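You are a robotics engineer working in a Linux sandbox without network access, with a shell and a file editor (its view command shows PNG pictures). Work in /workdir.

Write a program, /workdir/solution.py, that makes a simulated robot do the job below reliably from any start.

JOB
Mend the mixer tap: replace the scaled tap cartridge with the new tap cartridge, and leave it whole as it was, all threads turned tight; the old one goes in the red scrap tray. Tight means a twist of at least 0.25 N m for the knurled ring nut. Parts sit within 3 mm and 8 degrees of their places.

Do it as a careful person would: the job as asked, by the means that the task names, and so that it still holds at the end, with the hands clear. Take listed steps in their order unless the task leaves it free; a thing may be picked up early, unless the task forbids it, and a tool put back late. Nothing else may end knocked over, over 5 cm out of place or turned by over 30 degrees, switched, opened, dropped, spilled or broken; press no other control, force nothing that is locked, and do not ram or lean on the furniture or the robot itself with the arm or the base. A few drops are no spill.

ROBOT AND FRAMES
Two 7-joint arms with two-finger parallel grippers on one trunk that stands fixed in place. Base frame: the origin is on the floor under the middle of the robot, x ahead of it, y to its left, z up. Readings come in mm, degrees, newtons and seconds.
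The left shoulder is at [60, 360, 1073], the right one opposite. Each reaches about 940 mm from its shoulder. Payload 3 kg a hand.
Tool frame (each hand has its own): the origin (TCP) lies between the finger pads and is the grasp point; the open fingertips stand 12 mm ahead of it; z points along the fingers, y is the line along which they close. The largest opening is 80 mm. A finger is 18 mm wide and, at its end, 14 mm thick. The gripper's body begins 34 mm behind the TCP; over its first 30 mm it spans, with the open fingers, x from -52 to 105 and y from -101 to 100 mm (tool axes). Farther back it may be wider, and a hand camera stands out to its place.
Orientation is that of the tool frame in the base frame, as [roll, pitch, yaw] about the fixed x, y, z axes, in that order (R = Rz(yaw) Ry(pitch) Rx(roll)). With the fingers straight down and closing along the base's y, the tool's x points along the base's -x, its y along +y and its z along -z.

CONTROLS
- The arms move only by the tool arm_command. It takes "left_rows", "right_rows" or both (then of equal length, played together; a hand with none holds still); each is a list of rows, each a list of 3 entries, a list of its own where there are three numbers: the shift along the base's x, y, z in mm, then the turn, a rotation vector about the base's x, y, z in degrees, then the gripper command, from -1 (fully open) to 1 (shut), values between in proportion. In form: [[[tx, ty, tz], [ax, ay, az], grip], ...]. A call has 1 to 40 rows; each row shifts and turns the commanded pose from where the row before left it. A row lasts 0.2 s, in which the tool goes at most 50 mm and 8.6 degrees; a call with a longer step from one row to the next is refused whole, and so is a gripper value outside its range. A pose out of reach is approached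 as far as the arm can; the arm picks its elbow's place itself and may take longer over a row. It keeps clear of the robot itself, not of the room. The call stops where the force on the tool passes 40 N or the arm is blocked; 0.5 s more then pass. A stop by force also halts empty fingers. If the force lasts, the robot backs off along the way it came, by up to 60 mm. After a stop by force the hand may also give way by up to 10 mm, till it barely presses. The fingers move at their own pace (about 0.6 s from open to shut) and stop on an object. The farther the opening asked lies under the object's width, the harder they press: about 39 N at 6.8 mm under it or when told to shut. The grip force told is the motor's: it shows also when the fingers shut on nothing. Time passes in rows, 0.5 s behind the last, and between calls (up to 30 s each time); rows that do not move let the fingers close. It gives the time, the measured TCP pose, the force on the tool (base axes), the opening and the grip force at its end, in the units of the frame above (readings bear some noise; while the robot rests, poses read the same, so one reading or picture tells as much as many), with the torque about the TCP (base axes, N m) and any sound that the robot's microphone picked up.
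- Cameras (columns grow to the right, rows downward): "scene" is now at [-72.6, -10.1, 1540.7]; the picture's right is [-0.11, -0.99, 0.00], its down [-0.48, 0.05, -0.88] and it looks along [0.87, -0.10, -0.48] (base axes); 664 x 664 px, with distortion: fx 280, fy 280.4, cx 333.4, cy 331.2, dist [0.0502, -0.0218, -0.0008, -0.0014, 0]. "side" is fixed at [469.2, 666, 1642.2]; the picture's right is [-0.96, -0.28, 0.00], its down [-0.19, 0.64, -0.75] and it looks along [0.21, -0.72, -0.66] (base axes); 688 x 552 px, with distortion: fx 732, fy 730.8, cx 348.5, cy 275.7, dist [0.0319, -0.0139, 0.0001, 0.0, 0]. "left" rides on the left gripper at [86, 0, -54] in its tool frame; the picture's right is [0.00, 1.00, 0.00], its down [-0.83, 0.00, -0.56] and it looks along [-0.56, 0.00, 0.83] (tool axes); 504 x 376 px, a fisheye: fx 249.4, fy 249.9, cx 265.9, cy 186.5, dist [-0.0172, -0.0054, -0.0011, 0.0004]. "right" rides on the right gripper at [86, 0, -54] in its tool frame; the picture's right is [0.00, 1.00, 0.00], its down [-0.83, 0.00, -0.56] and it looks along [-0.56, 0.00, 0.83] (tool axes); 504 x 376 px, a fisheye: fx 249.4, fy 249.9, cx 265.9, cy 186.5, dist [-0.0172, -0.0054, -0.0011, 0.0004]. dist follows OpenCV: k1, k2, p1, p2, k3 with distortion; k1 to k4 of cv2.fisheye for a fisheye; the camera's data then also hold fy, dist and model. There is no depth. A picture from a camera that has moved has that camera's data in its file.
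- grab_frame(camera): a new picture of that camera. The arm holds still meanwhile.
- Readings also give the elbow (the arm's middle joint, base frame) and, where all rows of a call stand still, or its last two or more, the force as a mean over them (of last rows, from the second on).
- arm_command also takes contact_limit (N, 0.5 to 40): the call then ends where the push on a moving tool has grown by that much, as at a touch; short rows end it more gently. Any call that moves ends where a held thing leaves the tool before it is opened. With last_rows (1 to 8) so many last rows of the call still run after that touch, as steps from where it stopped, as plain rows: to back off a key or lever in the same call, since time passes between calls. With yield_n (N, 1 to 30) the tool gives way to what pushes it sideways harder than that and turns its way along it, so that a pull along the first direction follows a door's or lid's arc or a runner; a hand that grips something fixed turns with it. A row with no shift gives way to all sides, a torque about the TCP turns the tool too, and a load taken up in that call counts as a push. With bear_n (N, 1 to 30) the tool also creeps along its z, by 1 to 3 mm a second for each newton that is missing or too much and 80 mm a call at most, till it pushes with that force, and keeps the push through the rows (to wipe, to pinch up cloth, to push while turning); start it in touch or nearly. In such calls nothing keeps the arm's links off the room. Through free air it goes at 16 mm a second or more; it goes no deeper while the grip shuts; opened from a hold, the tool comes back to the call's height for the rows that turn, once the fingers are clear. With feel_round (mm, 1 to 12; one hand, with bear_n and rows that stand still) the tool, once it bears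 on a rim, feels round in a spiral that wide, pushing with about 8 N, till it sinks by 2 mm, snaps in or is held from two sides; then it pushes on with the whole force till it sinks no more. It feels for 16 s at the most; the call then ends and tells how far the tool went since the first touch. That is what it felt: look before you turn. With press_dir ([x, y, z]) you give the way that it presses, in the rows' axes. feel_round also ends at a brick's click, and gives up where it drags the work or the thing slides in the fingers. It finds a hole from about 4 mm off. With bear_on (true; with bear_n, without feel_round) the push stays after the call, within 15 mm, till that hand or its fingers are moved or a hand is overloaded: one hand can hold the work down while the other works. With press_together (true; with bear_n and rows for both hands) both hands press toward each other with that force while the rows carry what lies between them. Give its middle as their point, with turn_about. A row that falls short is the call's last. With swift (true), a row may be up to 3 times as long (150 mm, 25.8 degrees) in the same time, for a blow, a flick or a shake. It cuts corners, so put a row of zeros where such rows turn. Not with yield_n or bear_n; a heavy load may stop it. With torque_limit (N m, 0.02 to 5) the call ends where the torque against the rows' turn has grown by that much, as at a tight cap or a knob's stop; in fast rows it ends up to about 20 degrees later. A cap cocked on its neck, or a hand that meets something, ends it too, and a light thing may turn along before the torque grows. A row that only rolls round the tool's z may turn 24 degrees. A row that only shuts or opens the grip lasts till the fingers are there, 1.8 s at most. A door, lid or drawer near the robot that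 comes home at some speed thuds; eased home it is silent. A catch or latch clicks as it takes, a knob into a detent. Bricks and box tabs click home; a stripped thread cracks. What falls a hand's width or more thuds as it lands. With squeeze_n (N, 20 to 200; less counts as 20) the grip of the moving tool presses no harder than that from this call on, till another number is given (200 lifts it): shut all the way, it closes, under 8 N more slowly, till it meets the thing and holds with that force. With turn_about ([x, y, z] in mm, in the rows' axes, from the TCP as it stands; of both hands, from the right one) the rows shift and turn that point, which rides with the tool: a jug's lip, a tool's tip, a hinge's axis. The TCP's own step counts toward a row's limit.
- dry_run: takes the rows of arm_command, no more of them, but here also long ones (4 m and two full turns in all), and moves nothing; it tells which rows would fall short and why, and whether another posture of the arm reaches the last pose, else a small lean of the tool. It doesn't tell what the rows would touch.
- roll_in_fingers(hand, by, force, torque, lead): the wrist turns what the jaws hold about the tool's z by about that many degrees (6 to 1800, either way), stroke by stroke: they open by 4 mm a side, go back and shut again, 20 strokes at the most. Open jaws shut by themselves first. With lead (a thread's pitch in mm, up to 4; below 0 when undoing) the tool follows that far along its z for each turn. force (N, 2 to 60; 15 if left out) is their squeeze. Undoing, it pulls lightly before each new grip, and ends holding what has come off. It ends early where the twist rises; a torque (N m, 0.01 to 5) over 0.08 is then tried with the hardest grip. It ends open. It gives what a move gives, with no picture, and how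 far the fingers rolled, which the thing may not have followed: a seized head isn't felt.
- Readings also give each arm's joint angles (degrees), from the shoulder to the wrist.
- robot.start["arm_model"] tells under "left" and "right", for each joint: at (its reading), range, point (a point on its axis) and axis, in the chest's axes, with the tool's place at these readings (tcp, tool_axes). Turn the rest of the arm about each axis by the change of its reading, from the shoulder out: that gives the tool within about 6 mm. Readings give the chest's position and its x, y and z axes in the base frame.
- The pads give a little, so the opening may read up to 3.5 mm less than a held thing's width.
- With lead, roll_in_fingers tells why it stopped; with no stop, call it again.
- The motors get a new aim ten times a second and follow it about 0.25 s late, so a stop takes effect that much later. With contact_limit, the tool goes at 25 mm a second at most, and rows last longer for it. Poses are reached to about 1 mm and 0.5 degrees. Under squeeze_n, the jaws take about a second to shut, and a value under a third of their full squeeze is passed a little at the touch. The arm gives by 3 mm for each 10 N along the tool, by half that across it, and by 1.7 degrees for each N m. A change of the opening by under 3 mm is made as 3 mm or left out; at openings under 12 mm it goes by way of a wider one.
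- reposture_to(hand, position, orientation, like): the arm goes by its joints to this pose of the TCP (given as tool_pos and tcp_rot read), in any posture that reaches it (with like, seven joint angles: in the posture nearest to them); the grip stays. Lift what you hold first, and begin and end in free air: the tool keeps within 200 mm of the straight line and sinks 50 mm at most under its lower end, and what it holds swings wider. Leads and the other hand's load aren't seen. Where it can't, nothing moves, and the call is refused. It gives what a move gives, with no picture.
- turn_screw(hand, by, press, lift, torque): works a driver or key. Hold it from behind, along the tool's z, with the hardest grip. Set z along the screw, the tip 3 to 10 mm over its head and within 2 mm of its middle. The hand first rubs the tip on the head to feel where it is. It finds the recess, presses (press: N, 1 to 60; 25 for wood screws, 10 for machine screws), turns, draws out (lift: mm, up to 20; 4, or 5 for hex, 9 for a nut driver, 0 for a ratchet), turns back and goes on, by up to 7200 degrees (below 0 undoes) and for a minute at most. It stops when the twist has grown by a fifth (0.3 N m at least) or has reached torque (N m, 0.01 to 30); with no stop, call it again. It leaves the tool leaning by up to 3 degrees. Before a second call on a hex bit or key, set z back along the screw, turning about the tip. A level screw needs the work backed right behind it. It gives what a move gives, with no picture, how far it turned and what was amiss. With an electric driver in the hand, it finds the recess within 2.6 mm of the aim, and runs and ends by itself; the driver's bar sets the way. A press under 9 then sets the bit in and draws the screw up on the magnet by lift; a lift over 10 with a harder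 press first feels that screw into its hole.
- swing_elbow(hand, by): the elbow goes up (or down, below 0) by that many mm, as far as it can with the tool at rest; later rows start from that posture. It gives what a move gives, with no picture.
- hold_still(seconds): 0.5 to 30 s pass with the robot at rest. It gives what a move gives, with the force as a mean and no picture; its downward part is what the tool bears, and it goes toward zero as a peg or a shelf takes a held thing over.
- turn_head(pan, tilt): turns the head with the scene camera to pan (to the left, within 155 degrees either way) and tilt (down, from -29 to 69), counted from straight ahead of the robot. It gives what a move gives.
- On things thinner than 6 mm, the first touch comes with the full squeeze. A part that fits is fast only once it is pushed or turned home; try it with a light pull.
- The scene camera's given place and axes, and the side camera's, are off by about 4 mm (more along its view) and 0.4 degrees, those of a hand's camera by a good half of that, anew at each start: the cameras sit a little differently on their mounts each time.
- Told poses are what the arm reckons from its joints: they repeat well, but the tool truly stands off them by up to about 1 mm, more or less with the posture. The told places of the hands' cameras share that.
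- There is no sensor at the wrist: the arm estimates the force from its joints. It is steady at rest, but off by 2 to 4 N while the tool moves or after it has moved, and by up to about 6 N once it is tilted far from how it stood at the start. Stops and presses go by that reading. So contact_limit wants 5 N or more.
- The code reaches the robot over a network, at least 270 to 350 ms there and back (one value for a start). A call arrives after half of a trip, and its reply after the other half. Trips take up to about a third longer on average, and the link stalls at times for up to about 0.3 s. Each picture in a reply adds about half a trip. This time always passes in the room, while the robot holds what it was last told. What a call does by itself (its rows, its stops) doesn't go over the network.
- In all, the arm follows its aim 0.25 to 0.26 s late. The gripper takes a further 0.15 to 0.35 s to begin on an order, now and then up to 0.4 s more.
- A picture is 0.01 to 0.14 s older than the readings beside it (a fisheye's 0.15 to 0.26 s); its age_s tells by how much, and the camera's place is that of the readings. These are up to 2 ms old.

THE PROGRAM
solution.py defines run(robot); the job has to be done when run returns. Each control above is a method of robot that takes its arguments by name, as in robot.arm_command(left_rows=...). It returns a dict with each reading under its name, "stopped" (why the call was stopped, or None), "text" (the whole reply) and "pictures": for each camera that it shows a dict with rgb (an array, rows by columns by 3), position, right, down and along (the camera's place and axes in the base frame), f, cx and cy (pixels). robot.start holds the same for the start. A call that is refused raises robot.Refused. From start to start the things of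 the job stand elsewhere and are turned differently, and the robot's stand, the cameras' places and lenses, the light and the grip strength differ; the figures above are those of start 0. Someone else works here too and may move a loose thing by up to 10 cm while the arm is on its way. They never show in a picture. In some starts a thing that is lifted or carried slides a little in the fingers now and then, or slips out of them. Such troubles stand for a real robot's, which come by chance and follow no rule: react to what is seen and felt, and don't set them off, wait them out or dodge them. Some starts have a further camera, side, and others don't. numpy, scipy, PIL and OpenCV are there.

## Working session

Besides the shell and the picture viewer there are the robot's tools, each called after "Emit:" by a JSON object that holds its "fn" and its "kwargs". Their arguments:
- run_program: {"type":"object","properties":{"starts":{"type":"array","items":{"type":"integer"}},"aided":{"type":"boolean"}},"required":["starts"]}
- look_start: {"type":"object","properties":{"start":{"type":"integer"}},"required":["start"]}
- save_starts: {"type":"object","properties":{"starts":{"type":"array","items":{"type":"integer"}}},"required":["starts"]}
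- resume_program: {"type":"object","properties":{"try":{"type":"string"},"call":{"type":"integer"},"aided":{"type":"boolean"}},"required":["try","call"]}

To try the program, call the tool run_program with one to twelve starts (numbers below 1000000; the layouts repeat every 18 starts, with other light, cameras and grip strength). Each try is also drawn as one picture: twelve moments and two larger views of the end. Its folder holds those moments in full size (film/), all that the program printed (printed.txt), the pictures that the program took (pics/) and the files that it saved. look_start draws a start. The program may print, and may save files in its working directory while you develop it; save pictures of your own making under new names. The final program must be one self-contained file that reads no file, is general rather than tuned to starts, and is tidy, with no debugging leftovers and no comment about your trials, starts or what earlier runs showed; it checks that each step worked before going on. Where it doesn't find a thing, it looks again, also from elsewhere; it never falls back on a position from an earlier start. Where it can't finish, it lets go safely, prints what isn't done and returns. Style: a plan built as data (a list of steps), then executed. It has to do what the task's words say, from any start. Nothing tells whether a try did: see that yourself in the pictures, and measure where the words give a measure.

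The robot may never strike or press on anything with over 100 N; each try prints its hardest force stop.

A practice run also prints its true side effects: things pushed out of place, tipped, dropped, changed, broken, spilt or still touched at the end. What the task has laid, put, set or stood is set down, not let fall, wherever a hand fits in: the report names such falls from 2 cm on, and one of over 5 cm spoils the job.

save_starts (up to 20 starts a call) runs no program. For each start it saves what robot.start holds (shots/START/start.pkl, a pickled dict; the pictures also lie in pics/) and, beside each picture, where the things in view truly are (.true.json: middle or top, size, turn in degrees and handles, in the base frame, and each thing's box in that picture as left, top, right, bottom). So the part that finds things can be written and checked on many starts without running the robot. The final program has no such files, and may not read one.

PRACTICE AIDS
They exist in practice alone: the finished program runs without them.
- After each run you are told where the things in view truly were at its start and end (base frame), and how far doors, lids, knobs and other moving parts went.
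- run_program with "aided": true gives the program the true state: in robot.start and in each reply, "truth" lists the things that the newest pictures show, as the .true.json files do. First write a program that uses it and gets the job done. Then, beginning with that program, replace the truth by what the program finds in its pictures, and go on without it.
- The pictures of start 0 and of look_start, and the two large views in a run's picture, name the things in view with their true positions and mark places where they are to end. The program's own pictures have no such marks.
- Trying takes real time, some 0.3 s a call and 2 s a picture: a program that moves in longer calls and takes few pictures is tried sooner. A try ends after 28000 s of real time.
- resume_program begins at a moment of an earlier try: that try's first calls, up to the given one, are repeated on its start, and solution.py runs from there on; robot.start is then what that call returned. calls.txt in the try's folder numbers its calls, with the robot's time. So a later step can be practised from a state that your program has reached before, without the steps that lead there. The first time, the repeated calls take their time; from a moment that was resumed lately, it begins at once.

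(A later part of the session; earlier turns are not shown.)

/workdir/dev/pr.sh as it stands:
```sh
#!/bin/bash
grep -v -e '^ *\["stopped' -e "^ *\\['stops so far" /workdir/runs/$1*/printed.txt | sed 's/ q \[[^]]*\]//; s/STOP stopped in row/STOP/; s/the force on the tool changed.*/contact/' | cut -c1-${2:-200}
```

Emit:
{"fn": "run_program", "kwargs": {"starts": [1,3,4,5,6,7], "aided": true}}

```text
start 1: the program ran to its end; ended at 214 s after 153 calls; force stops 0; side effects: mt dome on the floor; picture: runs/016_start1/film.png
truly, at the start (base frame, mm): new tap cartridge middle [727.0, 3.0, 945.0], turned 156.0 degrees; tap dome middle [748.0, 150.0, 1036.0], turned -90.0 degrees; tap lever middle [748.0, 189.0, 1077.0], turned -90.0 degrees; tray top [778.0, -201.0, 914.0], turned -125.0 degrees
truly, at the end (base frame, mm): new tap cartridge middle [809.0, 104.0, 979.0], turned 159.0 degrees; knurled ring nut middle [748.0, 150.0, 1035.0], turned 107.0 degrees; tap dome middle [502.0, 845.0, 17.0], turned 137.0 degrees; tap lever middle [763.0, 452.0, 927.0], turned -43.0 degrees; scaled tap cartridge middle [747.0, 150.0, 1041.0], turned -90.0 degrees; tray top [778.0, -201.0, 914.0], turned -125.0 degrees; tap leaflet middle [1008.0, 252.0, 1043.0], turned -99.0 degrees
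truly, parts that move: top left new kitchen units drawer slides from 0 (shut) to 475 (open) mm: 0 at the start, 0 to 0 on the way, 0 at the end; second left new kitchen units drawer slides from 0 (shut) to 475 (open) mm: 0 at the start, 0 to 0 on the way, 0 at the end
124.9] [179.8, 0.3, 109.6] F [1.0, -1.4, 1.3] T [0.2, 0.14, -0.03] open 79.6 0.1  
go t 182.5 left [746.4, 150.1, 1130.4] [-180.0, -0.1, -179.8] F [1.3, -1.5, 0.7] T [0.22, 0.16, 0.06] open 79.6 0.0  
go t 183.6 left [747.9, 150.6, 1110.7] [-179.9, -0.1, 180.0] F [2.3, -0.7, 0.2] T [0.1, 0.21, -0.05] open 79.6 0.1  
go t 185.7 left [728.1, 3.3, 1109.3] [179.7, -0.1, -179.9] F [1.8, -1.7, -0.4] T [0.19, 0.22, -0.08] open 79.6 0.1  
go t 186.9 left [726.1, 2.6, 1050.2] [-179.7, 0.2, 179.9] F [-0.3, -2.1, 1.1] T [0.22, 0.09, -0.1] open 79.6 0.2  
go t 188.9 left [727.6, 3.5, 1049.5] [-179.7, 0.0, 109.7] F [2.0, -0.1, 1.2] T [-0.01, 0.26, -0.07] open 79.6 0.0  
go t 191.0 left [726.1, 2.4, 1049.7] [179.8, 0.0, -179.6] F [0.6, 0.0, -1.3] T [0.12, 0.2, -0.06] open 79.6 0.1  
jaws t 192.6 left [726.2, 2.6, 1049.8] [179.8, 0.0, -179.9] F [0.8, -0.4, -1.4] T [0.14, 0.21, -0.05] open 49.6 0.2  
go t 195.3 left [727.4, 2.7, 961.3] [179.8, 0.0, -179.9] F [1.6, -1.0, 0.4] T [0.12, 0.2, 0.03] open 49.6 0.1  
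jaws t 196.8 left [727.6, 2.9, 961.4] [179.8, 0.0, -179.9] F [1.2, -1.1, 0.1] T [0.13, 0.17, 0.05] open 22.4 34.4  
go t 198.4 left [726.4, 2.1, 1115.3] [179.8, 0.0, -179.9] F [0.9, -1.7, 0.9] T [0.23, 0.3, -0.1] open 22.4 33.9  
go t 200.7 left [767.7, 100.5, 1113.8] [-179.8, -0.1, -174.7] F [0.0, -1.1, -0.3] T [-0.01, -0.03, -0.01] open 22.4 34.0  
go t 202.6 left [768.5, 100.1, 1119.7] [-179.8, 35.1, -173.9] F [1.9, -2.7, -1.3] T [0.13, 0.31, 0.02] open 22.4 33.9  
jaws t 204.4 left [768.7, 100.6, 1119.9] [-179.8, 35.0, -173.9] F [2.2, -2.9, -0.5] T [0.11, 0.32, 0.07] open 80.0 0.1  
      ['heard: thud']
go t 206.3 left [766.7, 98.5, 1131.0] [179.8, 0.0, 179.7] F [0.7, -2.2, -0.4] T [0.19, 0.22, -0.06] open 80.0 0.1  
jaws t 207.4 left [767.9, 100.5, 1130.4] [-180.0, -0.1, 179.8] F [1.5, -0.6, 0.1] T [0.05, 0.26, -0.05] open 80.0 0.0  
go t 208.5 left [767.6, 100.1, 1129.3] [-180.0, -0.1, 179.8] F [1.1, -0.2, -0.8] T [0.05, 0.24, 0.01] open 80.0 0.0  
go t 209.5 left [767.9, 99.8, 1130.8] [179.9, 0.0, -179.7] F [1.0, -0.2, -1.1] T [0.11, 0.23, -0.14] open 80.0 0.0  
go t 211.4 left [708.1, 269.6, 1129.7] [-179.9, 0.1, -179.9] F [1.7, -2.5, 0.5] T [0.32, 0.13, -0.05] open 80.0 0.1  
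LOST new tap cartridge {'name': 'new tap cartridge', 'centre': [809.0, 104.0, 979.0], 'size': [35.0, 37.0, 70.0], 'yaw': 159.0, 'tilt': 0, 'foot_top_z': [944.0, 1014.0]}
go t 212.9 left [708.3, 269.9, 1129.6] [179.9, 0.0, 179.7] F [1.5, -2.2, 0.8] T [0.3, 0.08, -0.03] open 80.0 0.0

start 3: the program ran to its end; ended at 233 s after 164 calls; force stops 4, the hardest at 59 N; side effects: mt cartridge on the floor; picture: runs/016_start3/film.png
truly, at the start (base frame, mm): new tap cartridge middle [580.0, -25.0, 945.0], turned -76.0 degrees; tap dome middle [698.0, 100.0, 1036.0], turned -90.0 degrees; tap lever middle [698.0, 139.0, 1077.0], turned -90.0 degrees; tray top [762.0, -166.0, 914.0], turned -87.0 degrees; red scrap tray middle [762.0, -166.0, 922.0], turned -87.0 degrees
truly, at the end (base frame, mm): new tap cartridge middle [582.0, 313.0, 17.0], turned 98.0 degrees; knurled ring nut middle [698.0, 100.0, 1035.0], turned 75.0 degrees; tap dome middle [711.0, 328.0, 927.0], turned -96.0 degrees; tap lever middle [672.0, 38.0, 955.0], turned 12.0 degrees; scaled tap cartridge middle [697.0, 100.0, 1041.0], turned -90.0 degrees; tray top [762.0, -166.0, 914.0], turned -87.0 degrees; tap leaflet middle [889.0, 157.0, 1043.0], turned -88.0 degrees; red scrap tray middle [762.0, -166.0, 922.0], turned -87.0 degrees
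truly, parts that move: top left new kitchen units drawer slides from 0 (shut) to 475 (open) mm: 0 at the start, 0 to 0 on the way, 0 at the end
, 0.13, -0.14] open 80.0 0.0  
go t 200.5 left [696.7, 100.8, 1130.3] [179.8, -0.1, -179.5] F [-0.4, -1.4, 0.7] T [0.23, -0.01, -0.32] open 80.0 0.1  
go t 201.6 left [698.3, 99.7, 1110.0] [179.8, -0.1, 179.8] F [-0.2, -0.2, 0.4] T [0.24, -0.08, 0.03] open 80.0 0.1  
go t 204.0 left [579.8, -24.8, 1109.4] [179.9, 0.2, -179.9] F [1.0, 0.1, -1.4] T [0.18, 0.21, -0.14] open 80.0 0.1  
go t 205.4 left [580.5, -24.5, 1050.5] [-180.0, -0.1, 179.9] F [1.0, -0.3, 1.1] T [0.06, 0.1, 0.1] open 80.0 0.1  
go t 207.6 left [579.7, -25.7, 1049.9] [-179.8, -0.1, 109.7] F [-0.6, -0.8, 0.1] T [0.24, -0.02, -0.26] open 80.0 0.0  
go t 209.8 left [580.4, -24.4, 1049.6] [180.0, 0.0, -179.2] F [0.4, -1.7, -1.0] T [0.29, 0.12, -0.13] open 80.0 0.1  
jaws t 211.3 left [580.4, -24.4, 1049.8] [-179.9, 0.0, -179.5] F [0.4, -2.2, -1.0] T [0.34, 0.11, -0.13] open 50.0 0.0  
go t 213.9 left [580.5, -25.2, 960.6] [-179.9, 0.0, -180.0] F [1.2, -0.4, 0.3] T [0.26, 0.11, -0.15] open 50.0 0.0  
jaws t 215.5 left [580.5, -25.3, 960.8] [-179.9, 0.0, -180.0] F [1.2, -0.4, 0.2] T [0.21, 0.11, -0.16] open 22.2 39.8  
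go t 217.3 left [579.8, -24.6, 1115.7] [-179.9, 0.0, -180.0] F [0.1, -1.2, -0.4] T [0.57, 0.16, -0.05] open 22.2 40.2  
go t 220.6 left [652.3, 168.8, 1114.3] [179.6, -0.1, -162.9] F [1.6, -0.9, -0.7] T [0.15, 0.26, -0.24] open 22.2 40.3  
go t 222.4 left [653.0, 170.9, 1120.3] [-179.9, 37.5, -162.6] F [-0.3, 0.2, -2.0] T [-0.01, -0.23, -0.03] open 22.2 40.4  
jaws t 224.3 left [652.9, 170.4, 1120.1] [180.0, 37.4, -162.6] F [-0.6, -0.1, -1.2] T [-0.02, -0.22, -0.08] open 80.0 0.1  
      ['heard: thud']
go t 226.3 left [652.5, 169.5, 1130.6] [-179.8, 0.0, 179.8] F [-0.4, 0.6, -0.7] T [0.1, 0.06, -0.1] open 80.0 0.1  
      ['heard: thud']
jaws t 227.4 left [653.1, 169.9, 1130.0] [-179.7, 0.0, 179.9] F [-0.5, 0.3, -1.0] T [0.15, -0.04, -0.11] open 80.0 0.1  
go t 228.4 left [653.1, 169.9, 1130.0] [-179.7, 0.0, 179.9] F [-0.6, 0.4, -0.8] T [0.14, -0.07, -0.12] open 80.0 0.1  
go t 229.6 left [653.1, 169.9, 1130.1] [-179.7, 0.0, 179.9] F [-0.5, 0.1, -0.9] T [0.18, -0.04, -0.11] open 80.0 0.1  
go t 230.9 left [657.3, 219.8, 1130.0] [179.9, 0.0, 179.9] F [1.6, -1.1, 0.1] T [0.25, 0.31, -0.07] open 80.0 0.0  
LOST new tap cartridge {'name': 'new tap cartridge', 'centre': [582.0, 313.0, 17.0], 'size': [35.0, 37.0, 70.0], 'yaw': 98.0, 'tilt': 90, 'foot_top_z': [-9.0, 42.0]}
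go t 232.5 left [658.5, 219.6, 1130.0] [179.8, 0.0, -179.6] F [1.4, -0.7, 0.2] T [0.14, 0.22, -0.1] open 80.0 0.1

start 4: the program crashed; ended at 180 s after 132 calls; force stops 0; side effects: none; picture: runs/016_start4/film.png
truly, at the start (base frame, mm): new tap cartridge middle [522.0, -117.0, 945.0], turned -145.0 degrees; tap dome middle [648.0, 50.0, 1036.0], turned -90.0 degrees; tap lever middle [648.0, 90.0, 1077.0], turned -90.0 degrees; tray top [657.0, -194.0, 914.0], turned -113.0 degrees; red scrap tray middle [657.0, -194.0, 922.0], turned -113.0 degrees
truly, at the end (base frame, mm): 
truly, parts that move: top left new kitchen units drawer slides from 0 (shut) to 475 (open) mm: 0 at the start, 0 to 0 on the way, 0 at the end
46.3 28.5  
go t 164.4 left [648.2, 49.7, 1062.2] [179.9, 0.2, -179.9] F [-0.2, -0.5, 0.0] T [-0.15, 0.01, 0.01] open 36.4 0.0 STOP stopped in row 3 (left hand): the held thing left the tool; the commanded pose is now the measured one
SLIP
jaws t 166.3 left [648.4, 49.6, 1062.0] [179.9, 0.2, -179.9] F [-0.5, -0.6, -0.4] T [-0.1, 0.0, 0.0] open 79.6 0.2  
go t 167.5 left [648.2, 50.4, 1130.6] [179.9, 0.2, -179.9] F [0.9, -0.5, -1.5] T [0.01, 0.1, -0.15] open 79.6 0.2  
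go t 168.5 left [648.1, 49.6, 1129.3] [-180.0, 0.2, -179.9] F [2.0, 0.1, -1.8] T [-0.14, 0.2, -0.04] open 79.6 0.1  
go t 170.2 left [607.8, 169.6, 1130.2] [-179.7, -0.2, 179.9] F [1.0, -1.9, 0.2] T [-0.04, 0.19, -0.07] open 79.6 0.0  
LOST scaled tap cartridge None
go t 173.8 left [649.0, 50.8, 1109.6] [179.7, 0.0, -179.8] F [0.0, 0.0, -0.5] T [-0.02, -0.06, -0.12] open 79.6 0.0  
go t 177.8 left [571.8, -50.7, 1110.6] [179.7, 0.0, 179.9] F [0.1, -1.6, -1.8] T [0.12, 0.08, 0.06] open 79.6 0.1  
      ['left hand out of reach, approached as far as the arm can: row 4 (row 4: the arm would meet the other arm; short by 13.0 mm and 0.0 degrees)']
go t 178.8 left [571.5, -51.0, 1110.5] [179.8, -0.1, 179.8] F [0.8, -1.1, -1.5] T [0.05, 0.05, 0.08] open 79.6 0.1  
      ['left hand out of reach, approached as far as the arm can: row 1 (row 1: the arm would meet the other arm; short by 34.0 mm and 0.0 degrees)']
Traceback (most recent call last):
  File "solution.py", line 124, in run
    c=t['centre']; L.go(at(1110,c),D(0)); L.go(at(1050,c),D(0)); pic('part new tap cartridge'); L.go(at(1050,c),D(-70),turn=20); pic('part new tap cartridge'); L.go(at(1050,c),D(0),turn=20)
                                                                                                ~~~~^^^^^^^^^^^^^^^^^^^^^^^^^^^
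  File "solution.py", line 32, in go
    o=s.rows(rows[:40],tag,**k);rows=rows[40:]
  File "solution.py", line 24, in rows
    return s.note(s.r.arm_command(**{s.h+'_rows':rows},**k),tag)
                  ~~~~~~~~~~~~~~~^^^^^^^^^^^^^^^^^^^^^^^^^^
Refused: row 1 steps farther than a row can; nothing moved

start 5: the program ran to its end; ended at 186 s after 129 calls; force stops 1, the hardest at 132 N; side effects: none; picture: runs/016_start5/film.png
truly, at the start (base frame, mm): new tap cartridge middle [728.0, -122.0, 945.0], turned -166.0 degrees; tap dome middle [648.0, 50.0, 1036.0], turned -90.0 degrees; tap lever middle [648.0, 90.0, 1077.0], turned -90.0 degrees; tray top [679.0, -265.0, 914.0], turned -90.0 degrees; red scrap tray middle [679.0, -265.0, 922.0], turned -90.0 degrees
truly, at the end (base frame, mm): new tap cartridge middle [728.0, -122.0, 945.0], turned -166.0 degrees; knurled ring nut middle [648.0, 50.0, 1036.0], turned -102.0 degrees; tap dome middle [773.0, 209.0, 927.0], turned -147.0 degrees; tap lever middle [787.0, 67.0, 923.0], turned -104.0 degrees; scaled tap cartridge middle [647.0, 49.0, 1042.0], turned -92.0 degrees; tray top [679.0, -265.0, 914.0], turned -90.0 degrees; tap leaflet middle [889.0, -43.0, 1043.0], turned -97.0 degrees; red scrap tray middle [679.0, -265.0, 922.0], turned -90.0 degrees
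.1, 1125.2] [-179.9, -0.1, -160.3] F [-0.7, 0.4, 0.1] T [-0.16, -0.22, 0.01] open 79.6 0.0  
go t 153.9 left [648.0, 49.2, 1124.5] [-179.9, 0.1, 109.7] F [-0.4, 0.0, -2.1] T [0.0, -0.07, 0.08] open 79.6 0.1  
go t 157.1 left [647.6, 50.9, 1130.5] [-180.0, -0.1, -179.6] F [-2.1, 1.0, -0.6] T [-0.25, -0.28, 0.12] open 79.6 0.1  
go t 158.1 left [648.4, 49.6, 1124.9] [180.0, -0.2, -179.8] F [-0.5, 0.5, -0.5] T [-0.14, -0.02, -0.13] open 79.6 0.1  
jaws t 159.6 left [648.5, 49.5, 1125.0] [-180.0, -0.2, 179.7] F [-0.1, 0.5, -1.0] T [-0.15, 0.02, -0.13] open 49.5 0.1  
go t 161.5 left [647.4, 51.3, 1071.8] [-179.9, 0.2, -180.0] F [-0.6, 0.6, 0.0] T [-0.2, -0.19, 0.08] open 49.5 0.0  
go t 163.1 left [648.2, 49.1, 1055.9] [-179.9, 0.2, -180.0] F [-1.2, 0.1, -1.6] T [-0.06, -0.17, 0.09] open 49.5 0.1  
jaws t 165.1 left [648.5, 50.1, 1056.1] [-179.9, 0.2, -179.9] F [-1.4, 3.0, -1.8] T [-0.07, -0.18, 0.04] open 46.1 39.7  
go t 167.5 left [647.8, 48.7, 1072.9] [179.7, 0.0, -179.8] F [-0.6, -0.4, -0.7] T [-0.01, -0.08, -0.11] open 36.0 0.0 STOP stopped in row 6 (left hand): the held thing left the tool; the commanded pose is now the measured one
SLIP
jaws t 169.4 left [648.0, 48.7, 1072.8] [179.6, 0.0, 179.9] F [-0.3, -0.1, -1.1] T [-0.1, -0.01, -0.14] open 80.1 0.0  
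go t 170.7 left [647.9, 48.9, 1130.7] [179.6, 0.0, 179.9] F [-0.6, -0.1, -2.4] T [-0.24, -0.13, 0.09] open 80.1 0.1  
go t 171.7 left [647.7, 48.6, 1129.4] [-179.9, -0.1, -179.6] F [-0.9, 0.4, -1.9] T [-0.2, -0.15, 0.25] open 80.1 0.0  
go t 173.4 left [607.5, 170.4, 1129.6] [-179.7, 0.0, 179.8] F [-0.7, -1.6, 0.1] T [0.17, -0.15, -0.07] open 80.1 0.0  
LIES {'name': 'scaled tap cartridge', 'centre': [647.0, 49.0, 1042.0], 'size': [35.0, 37.0, 70.0], 'yaw': -92.0, 'tilt': 1, 'foot_top_z': [1006.0, 1077.0]}
go t 175.6 left [647.9, 48.7, 1130.5] [-180.0, -0.2, -180.0] F [-0.5, 1.2, 0.9] T [-0.25, -0.07, 0.02] open 80.1 0.1  
go t 177.0 left [646.6, 49.3, 1124.9] [179.8, 0.4, -160.2] F [-0.3, 1.1, -1.4] T [-0.21, -0.14, 0.13] open 80.1 0.1  
go t 179.4 left [647.5, 48.5, 1124.7] [-179.7, 0.0, 109.8] F [-1.5, 0.9, -1.1] T [-0.3, -0.02, -0.11] open 80.1 0.0  
go t 182.6 left [646.9, 49.7, 1130.7] [179.9, -0.1, -179.6] F [-0.7, 1.0, -1.5] T [-0.08, -0.09, -0.2] open 80.1 0.1  
go t 183.6 left [648.0, 50.7, 1109.6] [179.9, -0.2, -179.8] F [-0.9, 0.8, -1.4] T [-0.19, -0.18, 0.08] open 80.1 0.0  
go t 185.7 left [607.0, 168.8, 1130.2] [-179.6, 0.1, 179.5] F [0.1, 1.6, -1.9] T [-0.2, -0.02, 0.1] open 80.1 0.0

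start 6: the program ran to its end; ended at 230 s after 153 calls; force stops 0; side effects: mt cartridge on the floor; picture: runs/016_start6/film.png
truly, at the start (base frame, mm): new tap cartridge middle [657.0, -48.0, 945.0], turned -9.0 degrees; tap dome middle [698.0, 100.0, 1036.0], turned -90.0 degrees; tap lever middle [698.0, 140.0, 1077.0], turned -90.0 degrees; tray top [808.0, -236.0, 914.0], turned -99.0 degrees
truly, at the end (base frame, mm): new tap cartridge middle [274.0, 62.0, 35.0], turned -85.0 degrees; knurled ring nut middle [698.0, 100.0, 1036.0], turned -79.0 degrees; tap dome middle [563.0, 503.0, 927.0], turned -119.0 degrees; tap lever middle [842.0, 439.0, 930.0], turned -158.0 degrees; scaled tap cartridge middle [697.0, 100.0, 1041.0], turned -90.0 degrees; tray top [808.0, -236.0, 914.0], turned -99.0 degrees; tap leaflet middle [978.0, 227.0, 1043.0], turned -96.0 degrees
truly, parts that move: top left new kitchen units drawer slides from 0 (shut) to 475 (open) mm: 0 at the start, 0 to 0 on the way, 0 at the end; second left new kitchen units drawer slides from 0 (shut) to 475 (open) mm: 0 at the start, 0 to 0 on the way, 0 at the end
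9.9, 0.1, 109.7] F [-0.1, 1.5, 0.2] T [-0.13, -0.11, 0.04] open 79.9 0.0  
go t 196.7 left [697.2, 100.2, 1129.9] [179.8, 0.2, -179.3] F [0.1, -0.2, 0.8] T [0.1, 0.02, -0.12] open 79.9 0.0  
go t 197.8 left [698.5, 100.5, 1110.1] [-180.0, 0.2, 179.6] F [-0.2, 0.8, 1.2] T [-0.17, -0.05, 0.03] open 79.9 0.0  
go t 200.0 left [656.5, -48.7, 1109.9] [179.7, -0.2, 179.9] F [0.3, 0.4, 0.7] T [0.01, -0.07, 0.11] open 79.9 0.1  
go t 201.2 left [656.8, -47.7, 1050.1] [-179.8, -0.2, -179.6] F [-0.3, -0.2, 1.0] T [0.09, 0.05, -0.07] open 79.9 0.0  
go t 203.5 left [657.9, -47.3, 1049.5] [-179.7, 0.3, 109.7] F [-0.2, 0.7, 0.0] T [-0.12, -0.14, 0.05] open 79.9 0.1  
go t 205.8 left [656.7, -48.6, 1049.7] [179.9, -0.1, -179.5] F [0.3, 0.0, 1.2] T [0.18, -0.02, 0.01] open 79.9 0.1  
jaws t 207.4 left [656.7, -48.6, 1049.8] [-180.0, -0.1, -179.9] F [0.5, 0.1, 1.1] T [0.15, -0.02, 0.04] open 50.0 0.1  
go t 210.0 left [656.9, -47.4, 961.0] [-180.0, -0.1, -179.9] F [0.7, 0.1, 0.2] T [0.02, 0.05, 0.09] open 50.0 0.1  
jaws t 211.5 left [656.9, -47.4, 961.1] [-180.0, -0.1, -179.9] F [0.8, 0.0, 0.2] T [0.02, 0.07, 0.09] open 22.3 35.9  
go t 213.4 left [656.2, -48.0, 1115.4] [-180.0, -0.1, -179.9] F [0.7, -0.6, 0.1] T [-0.12, 0.11, -0.14] open 22.3 36.1  
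go t 216.7 left [653.2, 169.6, 1115.2] [179.8, -0.2, 160.7] F [0.1, -0.7, 0.8] T [0.16, -0.13, 0.08] open 22.3 36.0  
go t 218.5 left [653.4, 170.3, 1119.9] [-179.8, 36.1, 161.0] F [-1.4, 1.6, 1.4] T [-0.04, -0.08, -0.21] open 22.3 36.6  
jaws t 220.4 left [653.4, 170.2, 1120.0] [-179.8, 36.2, 161.0] F [-2.8, -0.1, 1.0] T [0.25, -0.26, 0.1] open 79.9 0.1  
      ['heard: thud']
go t 222.5 left [651.9, 169.9, 1130.2] [-179.9, 0.0, -179.9] F [0.7, -0.3, 0.7] T [0.06, 0.22, 0.13] open 79.9 0.0  
jaws t 223.6 left [652.1, 169.8, 1129.9] [-179.8, 0.1, 179.9] F [0.7, -0.9, 0.5] T [0.14, 0.12, 0.07] open 79.9 0.0  
go t 224.7 left [652.1, 169.8, 1129.9] [-179.8, 0.1, 179.9] F [0.5, -0.9, 0.7] T [0.15, 0.11, 0.07] open 79.9 0.1  
go t 225.9 left [652.1, 169.7, 1129.9] [179.7, 0.0, 179.9] F [0.2, 0.2, 0.7] T [-0.04, -0.04, 0.01] open 79.9 0.0  
go t 227.2 left [658.5, 220.1, 1130.5] [179.9, -0.1, 179.9] F [0.6, 0.7, 0.7] T [-0.17, 0.07, 0.05] open 79.9 0.0  
LOST new tap cartridge {'name': 'new tap cartridge', 'centre': [274.0, 62.0, 35.0], 'size': [35.0, 37.0, 70.0], 'yaw': -85.0, 'tilt': 0, 'foot_top_z': [0.0, 70.0]}
go t 228.8 left [658.5, 220.1, 1130.3] [179.9, -0.1, 179.9] F [0.5, 0.2, 0.1] T [-0.07, 0.05, 0.05] open 79.9 0.0

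start 7: the program ran to its end; ended at 250 s after 158 calls; force stops 0; side effects: none; picture: runs/016_start7/film.png
truly, at the start (base frame, mm): new tap cartridge middle [650.0, -46.0, 945.0], turned 78.0 degrees; tap dome middle [698.0, 100.0, 1036.0], turned -90.0 degrees; tap lever middle [698.0, 139.0, 1077.0], turned -90.0 degrees; tray top [783.0, -155.0, 914.0], turned -2.0 degrees; red scrap tray middle [783.0, -155.0, 922.0], turned -2.0 degrees
truly, at the end (base frame, mm): new tap cartridge middle [183.0, 131.0, 64.0], turned -73.0 degrees; knurled ring nut middle [698.0, 100.0, 1035.0], turned 105.0 degrees; tap dome middle [583.0, 579.0, 927.0], turned -117.0 degrees; tap lever middle [710.0, 432.0, 930.0], turned -3.0 degrees; scaled tap cartridge middle [697.0, 100.0, 1041.0], turned -90.0 degrees; tray top [783.0, -155.0, 914.0], turned -2.0 degrees; tap leaflet middle [995.0, 180.0, 1043.0], turned -96.0 degrees; red scrap tray middle [783.0, -155.0, 922.0], turned -2.0 degrees
truly, parts that move: top left new kitchen units drawer slides from 0 (shut) to 475 (open) mm: 0 at the start, 0 to 0 on the way, 0 at the end; second left new kitchen units drawer slides from 0 (shut) to 475 (open) mm: 0 at the start, 0 to 0 on the way, 0 at the end
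04] open 79.6 0.0  
go t 212.7 left [698.8, 100.4, 1110.0] [179.8, 0.0, -179.7] F [-0.4, 1.4, 1.2] T [-0.08, -0.09, 0.03] open 79.6 0.0  
go t 217.4 left [667.9, 7.5, 1110.5] [-180.0, 0.0, 180.0] F [0.8, -1.2, 3.1] T [0.1, 0.01, -0.11] open 79.6 0.0  
      ['left hand out of reach, approached as far as the arm can: row 3 (row 3: the arm would meet the other arm; short by 18.0 mm and 0.0 degrees)']
go t 218.9 left [649.9, -45.8, 1048.9] [-180.0, 0.0, -179.9] F [0.4, -0.8, 1.9] T [-0.02, 0.05, 0.09] open 79.6 0.0  
go t 221.1 left [650.1, -46.5, 1049.9] [180.0, -0.2, 109.6] F [0.1, 0.1, 3.0] T [-0.22, -0.11, 0.0] open 79.6 0.1  
go t 223.4 left [650.1, -46.5, 1051.3] [-179.8, 0.0, -179.2] F [-0.9, -0.1, 0.9] T [-0.02, -0.18, 0.01] open 79.6 0.0  
jaws t 225.0 left [650.0, -46.3, 1050.6] [-179.8, 0.0, -179.6] F [-0.4, 0.3, 1.0] T [-0.08, -0.18, 0.04] open 49.7 0.0  
go t 227.9 left [649.9, -46.5, 961.1] [-179.8, 0.0, 179.9] F [-0.3, -0.4, 0.2] T [0.04, -0.14, 0.03] open 49.7 0.0  
jaws t 230.1 left [650.0, -46.5, 960.4] [-179.8, 0.0, 179.9] F [-0.2, -0.6, -0.1] T [0.04, -0.15, 0.02] open 22.3 32.9  
go t 233.7 left [649.8, -45.5, 1115.1] [180.0, 0.0, 179.9] F [-2.0, 0.1, 0.4] T [-0.25, -0.36, -0.09] open 22.3 32.7  
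go t 237.1 left [653.2, 169.9, 1115.3] [-180.0, 0.3, 164.8] F [1.7, -1.1, -0.1] T [0.15, 0.06, -0.03] open 22.3 32.9  
go t 238.8 left [652.8, 169.3, 1119.8] [179.7, 28.9, 164.5] F [1.3, -0.4, -0.3] T [0.08, 0.11, -0.13] open 22.3 32.7  
jaws t 240.7 left [652.9, 169.1, 1119.7] [179.7, 28.7, 164.5] F [1.4, -0.4, 0.3] T [0.08, 0.12, -0.11] open 80.0 0.1  
      ['heard: thud, thud']
go t 242.7 left [652.7, 170.6, 1130.7] [-179.7, -0.2, -179.9] F [0.6, 0.9, 1.3] T [-0.26, 0.05, -0.03] open 80.0 0.0  
jaws t 243.8 left [653.0, 170.7, 1130.5] [-179.8, -0.1, -179.9] F [0.5, 1.0, 1.3] T [-0.24, 0.04, -0.03] open 80.0 0.0  
go t 244.9 left [653.0, 170.7, 1130.5] [-179.8, -0.1, -179.9] F [0.6, 1.0, 1.3] T [-0.24, 0.04, -0.03] open 80.0 0.1  
go t 246.0 left [652.8, 170.5, 1129.3] [-179.8, 0.0, -179.9] F [0.2, 1.0, 1.3] T [-0.28, 0.02, 0.02] open 80.0 0.0  
go t 247.3 left [657.7, 220.0, 1130.7] [179.7, 0.0, 179.9] F [-1.2, -1.3, 0.4] T [0.06, -0.34, -0.03] open 80.0 0.1  
LOST new tap cartridge {'name': 'new tap cartridge', 'centre': [183.0, 131.0, 64.0], 'size': [35.0, 37.0, 70.0], 'yaw': -73.0, 'tilt': 90, 'foot_top_z': [40.0, 88.0]}
go t 249.0 left [659.0, 220.5, 1130.3] [-179.9, 0.0, 180.0] F [-1.4, -1.0, 0.5] T [-0.02, -0.28, -0.01] open 80.0 0.2
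```

```bash
cd /workdir; for s in 1 3 4 5 6 7; do echo == $s; dev/pr.sh 016_start$s 175 | grep -e STOP -e SLIP -e undo -e LIES -e LOST| cut -c1-175; done | cut -c1-190 | awk '/undo/{print $1,$3,$5,$6,$7,$10,$12,$13,$14,$16,$17,$18,$20,$21,$22; next}{print}'; dev/pr.sh 016_start5 | grep -B3 -A3 "passed its"
```

```text
== 1
LIES {'name': 'tap lever', 'centre': [763.0, 452.0, 927.0], 'size': [122.0, 43.0, 40.0], 'yaw': -43.0, 'tilt': 90, 'foot_top_z': [898.0, 955.0]}
LOST tap dome {'name': 'tap dome', 'centre': [502.0, 845.0, 17.0], 'size': [52.0, 52.0, 34.0], 'yaw': 137.0, 'tilt': 180, 'foot_top_z': [0.0, 34.0]}
undo 92.8 [747.8, 148.8, 1045.7] -129.5] [-0.6, -0.9, -0.5] [0.13, 0.15, -0.08] 46.4 33.7 
undo 100.9 [747.8, 149.3, 1044.8] -49.3] [-0.4, 0.0, 1.5] [0.0, 0.46, -0.12] 46.4 33.5 
undo 106.7 [747.8, 149.3, 1044.7] -49.4] [1.2, -2.8, 1.1] [0.18, 0.44, -0.11] 46.4 33.8 
undo 112.1 [747.9, 149.3, 1044.6] -49.4] [3.0, -0.9, 0.6] [0.53, -0.05, -0.05] 46.4 33.9 
undo 117.4 [748.1, 149.2, 1044.5] -49.5] [3.0, -1.2, 1.5] [-0.08, 0.63, -0.08] 46.4 34.0 
undo 122.8 [748.1, 149.1, 1044.4] -49.5] [0.4, -2.7, 1.5] [0.54, -0.1, -0.06] 46.4 34.2 
undo 128.2 [748.1, 149.1, 1044.4] -49.6] [2.5, -0.5, 2.0] [-0.13, 0.56, -0.09] 46.4 34.0 
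undo 133.7 [748.1, 149.1, 1044.3] -49.1] [2.8, -0.2, 1.7] [0.37, 0.0, -0.01] 46.4 34.6 
go t 142.8 left [748.5, 149.6, 1062.1] [179.7, -0.1, 179.7] F [0.0, -1.9, 0.6] T [0.16, 0.11, -0.07] open 22.0 33.7 STOP 1 (left hand): the held thing left the tool; the comma
SLIP
LIES {'name': 'knurled ring nut', 'centre': [748.0, 150.0, 1035.0], 'size': [47.0, 47.0, 22.0], 'yaw': 106.0, 'tilt': 0, 'foot_top_z': [1024.0, 1046.0]}
go t 167.7 left [748.3, 150.0, 1069.7] [-180.0, 0.1, 179.9] F [0.5, -0.7, 0.1] T [-0.12, 0.22, -0.11] open 35.2 0.0 STOP 6 (left hand): the held thing left the tool; the comma
SLIP
LIES {'name': 'scaled tap cartridge', 'centre': [747.0, 150.0, 1041.0], 'size': [35.0, 37.0, 70.0], 'yaw': -90.0, 'tilt': 1, 'foot_top_z': [1006.0, 1076.0]}
LOST new tap cartridge {'name': 'new tap cartridge', 'centre': [809.0, 104.0, 979.0], 'size': [35.0, 37.0, 70.0], 'yaw': 159.0, 'tilt': 0, 'foot_top_z': [944.0, 1014.0]}
== 3
LIES {'name': 'tap lever', 'centre': [672.0, 38.0, 955.0], 'size': [122.0, 43.0, 40.0], 'yaw': 12.0, 'tilt': 24, 'foot_top_z': [910.0, 1000.0]}
LIES {'name': 'tap dome', 'centre': [711.0, 328.0, 927.0], 'size': [52.0, 52.0, 34.0], 'yaw': -96.0, 'tilt': 0, 'foot_top_z': [910.0, 944.0]}
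undo 101.4 [698.5, 100.3, 1044.5] -129.6] [4.3, 1.2, -1.2] [0.31, 0.44, 0.08] 46.5 40.1 
undo 109.9 [697.6, 100.7, 1044.9] -50.0] [-2.7, -0.2, 1.0] [0.17, -0.13, -0.26] 46.5 40.0 
undo 116.4 [697.9, 100.0, 1044.8] -49.8] [-1.0, 3.1, 1.0] [0.41, -0.25, -0.28] 46.5 39.6 
undo 122.0 [698.3, 99.9, 1044.6] -49.9] [4.6, -0.9, 0.2] [0.03, 0.29, -0.26] 46.5 40.3 
undo 127.9 [698.1, 99.9, 1044.7] -49.9] [-0.3, -1.1, 0.1] [0.24, 0.11, -0.25] 46.5 39.7 
undo 133.4 [698.1, 99.9, 1044.7] -50.0] [1.4, 0.9, 0.0] [0.41, -0.26, -0.24] 46.5 39.7 
undo 138.8 [698.1, 99.9, 1044.6] -50.0] [-0.2, -1.0, -0.1] [0.39, 0.0, -0.26] 46.5 40.1 
undo 144.4 [698.1, 99.9, 1044.6] -50.0] [-0.5, -1.0, -0.3] [0.48, -0.28, -0.25] 46.5 39.5 
go t 153.8 left [698.4, 99.7, 1049.0] [180.0, -0.3, -179.9] F [-3.3, -1.9, -14.1] T [0.31, -0.02, -0.27] open 46.5 38.7 STOP 2 (left hand): the force on the tool passed its li
go t 155.6 left [698.1, 99.7, 1048.9] [-179.8, -0.2, 178.8] F [4.6, -5.4, -6.6] T [0.32, 0.16, -0.31] open 46.5 39.0 STOP 3 (left hand): the force on the tool passed its limit
go t 156.9 left [697.7, 99.9, 1048.9] [-179.7, 2.7, 177.5] F [1.0, -3.9, -5.3] T [0.36, 0.08, -0.32] open 46.7 38.8 STOP 2 (left hand): the force on the tool passed its limit 
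go t 160.8 left [692.5, 117.4, 1052.1] [-178.4, 1.7, 175.5] F [-1.4, -5.2, 0.6] T [0.13, 0.17, -0.26] open 80.0 0.9 STOP 3 (left hand): the force on the tool passed its limit 
LIES {'name': 'knurled ring nut', 'centre': [698.0, 100.0, 1035.0], 'size': [47.0, 47.0, 22.0], 'yaw': 74.0, 'tilt': 0, 'foot_top_z': [1024.0, 1046.0]}
go t 185.0 left [697.4, 100.3, 1061.9] [-179.9, 0.3, -179.9] F [-1.0, -1.2, 0.0] T [0.17, 0.05, -0.26] open 22.0 39.0 STOP 3 (left hand): the held thing left the tool; the com
SLIP
LIES {'name': 'scaled tap cartridge', 'centre': [697.0, 100.0, 1041.0], 'size': [35.0, 37.0, 70.0], 'yaw': -90.0, 'tilt': 0, 'foot_top_z': [1006.0, 1076.0]}
LOST new tap cartridge {'name': 'new tap cartridge', 'centre': [582.0, 313.0, 17.0], 'size': [35.0, 37.0, 70.0], 'yaw': 98.0, 'tilt': 90, 'foot_top_z': [-9.0, 42.0]}
== 4
LIES {'name': 'tap lever', 'centre': [601.0, 253.0, 923.0], 'size': [122.0, 43.0, 40.0], 'yaw': 5.0, 'tilt': 174, 'foot_top_z': [896.0, 950.0]}
LOST tap dome None
undo 95.6 [648.0, 49.7, 1045.0] -129.9] [-3.1, 0.6, 1.0] [-0.09, -0.25, 0.01] 46.8 29.1 
undo 103.8 [647.2, 50.7, 1044.7] -52.8] [-3.9, 0.4, -0.8] [0.01, -0.48, -0.05] 46.5 28.6 
undo 110.5 [647.7, 50.2, 1044.5] -52.8] [6.5, 1.2, 0.6] [-0.44, 0.12, -0.01] 46.5 29.4 
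undo 115.7 [647.1, 50.6, 1044.4] -52.7] [1.6, 4.2, 0.5] [-0.14, -0.4, 0.01] 46.5 29.2 
undo 121.2 [647.4, 50.2, 1044.4] -52.6] [3.4, 0.7, -0.5] [0.16, -0.51, 0.07] 46.5 28.3 
undo 126.9 [647.4, 50.2, 1044.4] -52.6] [0.0, -0.5, -0.5] [0.2, -0.52, 0.09] 46.5 28.4 
undo 132.1 [647.4, 50.2, 1044.4] -52.6] [2.0, 1.4, -0.2] [-0.29, -0.11, 0.17] 46.5 29.3 
undo 137.6 [647.4, 50.2, 1044.4] -52.6] [2.0, 1.1, 0.0] [-0.13, -0.31, 0.21] 46.5 29.4 
go t 146.6 left [647.9, 50.8, 1066.1] [-179.8, 0.0, -179.8] F [0.7, -0.2, -1.7] T [-0.03, -0.1, 0.09] open 25.0 0.1 STOP 1 (left hand): the held thing left the tool; the comma
SLIP
LOST knurled ring nut None
go t 164.4 left [648.2, 49.7, 1062.2] [179.9, 0.2, -179.9] F [-0.2, -0.5, 0.0] T [-0.15, 0.01, 0.01] open 36.4 0.0 STOP 3 (left hand): the held thing left the tool; the comman
SLIP
LOST scaled tap cartridge None
== 5
LOST tap lever {'name': 'tap lever', 'centre': [787.0, 67.0, 923.0], 'size': [122.0, 43.0, 40.0], 'yaw': -104.0, 'tilt': 174, 'foot_top_z': [896.0, 950.0]}
LOST tap dome {'name': 'tap dome', 'centre': [773.0, 209.0, 927.0], 'size': [52.0, 52.0, 34.0], 'yaw': -147.0, 'tilt': 180, 'foot_top_z': [910.0, 944.0]}
undo 84.6 [647.8, 49.8, 1045.5] -130.2] [-2.1, -0.5, -0.6] [-0.11, 0.19, -0.02] 46.6 39.8 
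undo 93.3 [648.0, 50.4, 1045.7] -129.6] [-1.2, 3.3, 1.3] [-0.06, -0.05, -0.04] 46.6 39.7 
undo 101.0 [647.6, 50.9, 1045.3] -52.6] [-0.6, -0.1, -1.9] [0.24, -0.49, -0.09] 46.6 40.2 
undo 106.9 [647.6, 50.9, 1045.2] -52.6] [-2.4, -1.2, -1.9] [0.25, -0.41, -0.14] 46.6 40.2 
undo 112.8 [647.6, 50.9, 1045.2] -52.6] [-0.8, 0.0, -1.9] [0.25, -0.49, -0.1] 46.6 39.9 
undo 118.8 [647.6, 50.9, 1045.2] -52.6] [-1.1, -0.4, -1.9] [0.26, -0.48, -0.1] 46.6 39.7 
undo 124.7 [647.3, 51.0, 1045.0] -52.6] [0.6, 1.0, -1.3] [-0.22, -0.04, -0.05] 46.6 39.6 
undo 130.7 [647.3, 51.0, 1045.0] -52.7] [0.2, 0.9, -1.5] [-0.02, -0.31, -0.05] 46.6 39.7 
go t 140.5 left [647.5, 49.5, 1058.8] [179.5, -0.1, -179.9] F [1.1, -3.3, 17.6] T [-0.79, -0.11, 0.01] open 35.7 2.5 STOP 2 (left hand): the force on the tool passed its limit
go t 142.7 left [621.7, 91.8, 1091.7] [179.8, -0.1, 167.0] F [-0.6, 1.3, -2.4] T [-0.18, -0.15, 0.05] open 0.0 30.8 STOP 4 (left hand): the held thing left the tool; the comma
SLIP
LIES {'name': 'knurled ring nut', 'centre': [648.0, 50.0, 1036.0], 'size': [47.0, 47.0, 22.0], 'yaw': -93.0, 'tilt': 0, 'foot_top_z': [1025.0, 1046.0]}
go t 167.5 left [647.8, 48.7, 1072.9] [179.7, 0.0, -179.8] F [-0.6, -0.4, -0.7] T [-0.01, -0.08, -0.11] open 36.0 0.0 STOP 6 (left hand): the held thing left the tool; the com
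SLIP
LIES {'name': 'scaled tap cartridge', 'centre': [647.0, 49.0, 1042.0], 'size': [35.0, 37.0, 70.0], 'yaw': -92.0, 'tilt': 1, 'foot_top_z': [1006.0, 1077.0]}
== 6
LOST tap lever {'name': 'tap lever', 'centre': [842.0, 439.0, 930.0], 'size': [122.0, 43.0, 40.0], 'yaw': -158.0, 'tilt': 0, 'foot_top_z': [910.0, 950.0]}
LIES {'name': 'tap dome', 'centre': [563.0, 503.0, 927.0], 'size': [52.0, 52.0, 34.0], 'yaw': -119.0, 'tilt': 0, 'foot_top_z': [910.0, 944.0]}
undo 99.2 [697.8, 99.6, 1045.2] -130.0] [0.2, -0.5, 0.6] [-0.18, -0.2, -0.09] 46.6 35.5 
undo 107.9 [697.7, 99.5, 1045.5] -129.9] [-1.0, -0.1, -0.4] [-0.12, -0.4, -0.12] 46.6 36.1 
undo 117.2 [697.4, 100.4, 1045.0] -50.0] [-1.7, 2.6, 0.7] [0.42, -0.4, 0.03] 46.6 35.6 
undo 123.0 [697.9, 100.0, 1044.8] -50.0] [0.1, 1.5, 0.6] [0.24, -0.53, 0.0] 46.6 36.1 
undo 128.4 [697.8, 100.0, 1044.8] -50.0] [-0.6, 0.5, 0.5] [0.39, -0.63, -0.05] 46.6 36.2 
undo 134.0 [697.8, 100.1, 1044.8] -50.0] [-2.3, -1.0, 0.6] [0.41, -0.54, -0.07] 46.6 36.0 
undo 139.5 [697.8, 100.1, 1044.8] -50.1] [0.0, 0.9, 1.1] [0.33, -0.59, 0.0] 46.6 36.2 
undo 145.1 [697.8, 100.1, 1044.8] -50.1] [0.3, 1.1, 0.7] [-0.34, 0.19, -0.06] 46.6 36.3 
go t 155.0 left [697.6, 99.7, 1092.4] [-179.7, -0.2, -180.0] F [1.0, 0.6, 0.3] T [-0.16, 0.12, -0.04] open 0.0 28.1 STOP 3 (left hand): the held thing left the tool; the comma
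SLIP
LIES {'name': 'knurled ring nut', 'centre': [698.0, 100.0, 1036.0], 'size': [47.0, 47.0, 22.0], 'yaw': -77.0, 'tilt': 0, 'foot_top_z': [1025.0, 1046.0]}
go t 181.1 left [697.5, 99.4, 1071.7] [-179.8, 0.1, -180.0] F [-0.1, -1.3, 1.0] T [0.05, -0.05, -0.07] open 35.3 0.1 STOP 6 (left hand): the held thing left the tool; the comm
SLIP
LIES {'name': 'scaled tap cartridge', 'centre': [697.0, 100.0, 1041.0], 'size': [35.0, 37.0, 70.0], 'yaw': -90.0, 'tilt': 0, 'foot_top_z': [1006.0, 1076.0]}
LOST new tap cartridge {'name': 'new tap cartridge', 'centre': [274.0, 62.0, 35.0], 'size': [35.0, 37.0, 70.0], 'yaw': -85.0, 'tilt': 0, 'foot_top_z': [0.0, 70.0]}
== 7
LIES {'name': 'tap lever', 'centre': [710.0, 432.0, 930.0], 'size': [122.0, 43.0, 40.0], 'yaw': -3.0, 'tilt': 0, 'foot_top_z': [910.0, 950.0]}
LIES {'name': 'tap dome', 'centre': [583.0, 579.0, 927.0], 'size': [52.0, 52.0, 34.0], 'yaw': -117.0, 'tilt': 180, 'foot_top_z': [910.0, 944.0]}
undo 117.0 [697.9, 99.3, 1044.8] -129.7] [-2.4, 0.0, 2.9] [-0.23, -0.53, 0.02] 46.7 33.1 
undo 125.6 [697.5, 100.1, 1044.4] -50.2] [-2.1, -1.3, 0.2] [-0.3, 0.03, -0.03] 46.7 33.0 
undo 132.1 [697.9, 99.8, 1044.3] -50.0] [1.1, 1.5, 1.1] [-0.37, -0.05, -0.01] 46.7 33.4 
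undo 137.8 [697.9, 99.8, 1044.4] -50.0] [1.1, 1.4, 0.9] [-0.21, -0.23, 0.01] 46.7 33.3 
undo 143.6 [697.7, 100.0, 1044.5] -50.0] [1.2, 1.2, 1.7] [-0.44, 0.06, -0.02] 46.7 32.8 
undo 149.4 [697.7, 100.0, 1044.5] -50.1] [-0.1, 0.7, 1.1] [0.03, -0.42, -0.02] 46.7 33.2 
undo 155.2 [697.7, 100.0, 1044.5] -50.1] [-0.8, -0.9, 0.8] [-0.28, 0.13, -0.09] 46.7 33.2 
undo 160.5 [697.7, 100.0, 1044.6] -50.1] [0.2, 0.4, 1.3] [-0.43, 0.21, -0.09] 46.7 32.7 
go t 169.5 left [698.1, 99.6, 1061.6] [-179.8, 0.3, -180.0] F [-2.1, -2.0, 2.4] T [0.01, -0.38, -0.01] open 22.3 32.5 STOP 6 (left hand): the held thing left the tool; the com
SLIP
LIES {'name': 'knurled ring nut', 'centre': [698.0, 100.0, 1035.0], 'size': [47.0, 47.0, 22.0], 'yaw': 113.0, 'tilt': 0, 'foot_top_z': [1024.0, 1046.0]}
go t 195.8 left [698.0, 99.7, 1063.1] [-180.0, 0.0, -179.8] F [-0.9, 0.8, 2.0] T [-0.13, -0.05, -0.12] open 22.8 26.9 STOP 3 (left hand): the held thing left the tool; the com
SLIP
LIES {'name': 'scaled tap cartridge', 'centre': [697.0, 100.0, 1041.0], 'size': [35.0, 37.0, 70.0], 'yaw': -90.0, 'tilt': 0, 'foot_top_z': [1006.0, 1076.0]}
LOST new tap cartridge {'name': 'new tap cartridge', 'centre': [183.0, 131.0, 64.0], 'size': [35.0, 37.0, 70.0], 'yaw': -73.0, 'tilt': 90, 'foot_top_z': [40.0, 88.0]}
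go t 135.1 left [647.9, 48.4, 1044.2] [179.9, -0.2, -179.6] F [-1.4, 0.7, -0.4] T [-0.19, -0.21, 0.0] open 57.5 0.1  
jaws t 136.8 left [648.0, 50.3, 1044.2] [179.7, 0.2, -179.8] F [-1.1, 3.1, 0.0] T [-0.07, -0.16, 0.06] open 46.9 40.0  
go t 139.3 left [648.0, 50.3, 1044.3] [179.4, -0.5, -179.7] F [1.5, 4.1, -30.0] T [-0.1, -0.16, 0.06] open 46.9 40.3  
go t 140.5 left [647.5, 49.5, 1058.8] [179.5, -0.1, -179.9] F [1.1, -3.3, 17.6] T [-0.79, -0.11, 0.01] open 35.7 2.5 STOP 2 (left hand): the force on the tool passed its limit at 132 N (the readings a
go t 142.7 left [621.7, 91.8, 1091.7] [179.8, -0.1, 167.0] F [-0.6, 1.3, -2.4] T [-0.18, -0.15, 0.05] open 0.0 30.8 STOP 4 (left hand): the held thing left the tool; the commanded pose is now the meas
SLIP
jaws t 144.4 left [621.6, 91.7, 1091.7] [179.8, -0.1, 167.0] F [-0.7, 1.1, -2.5] T [-0.18, -0.15, 0.05] open 79.6 0.0  
```

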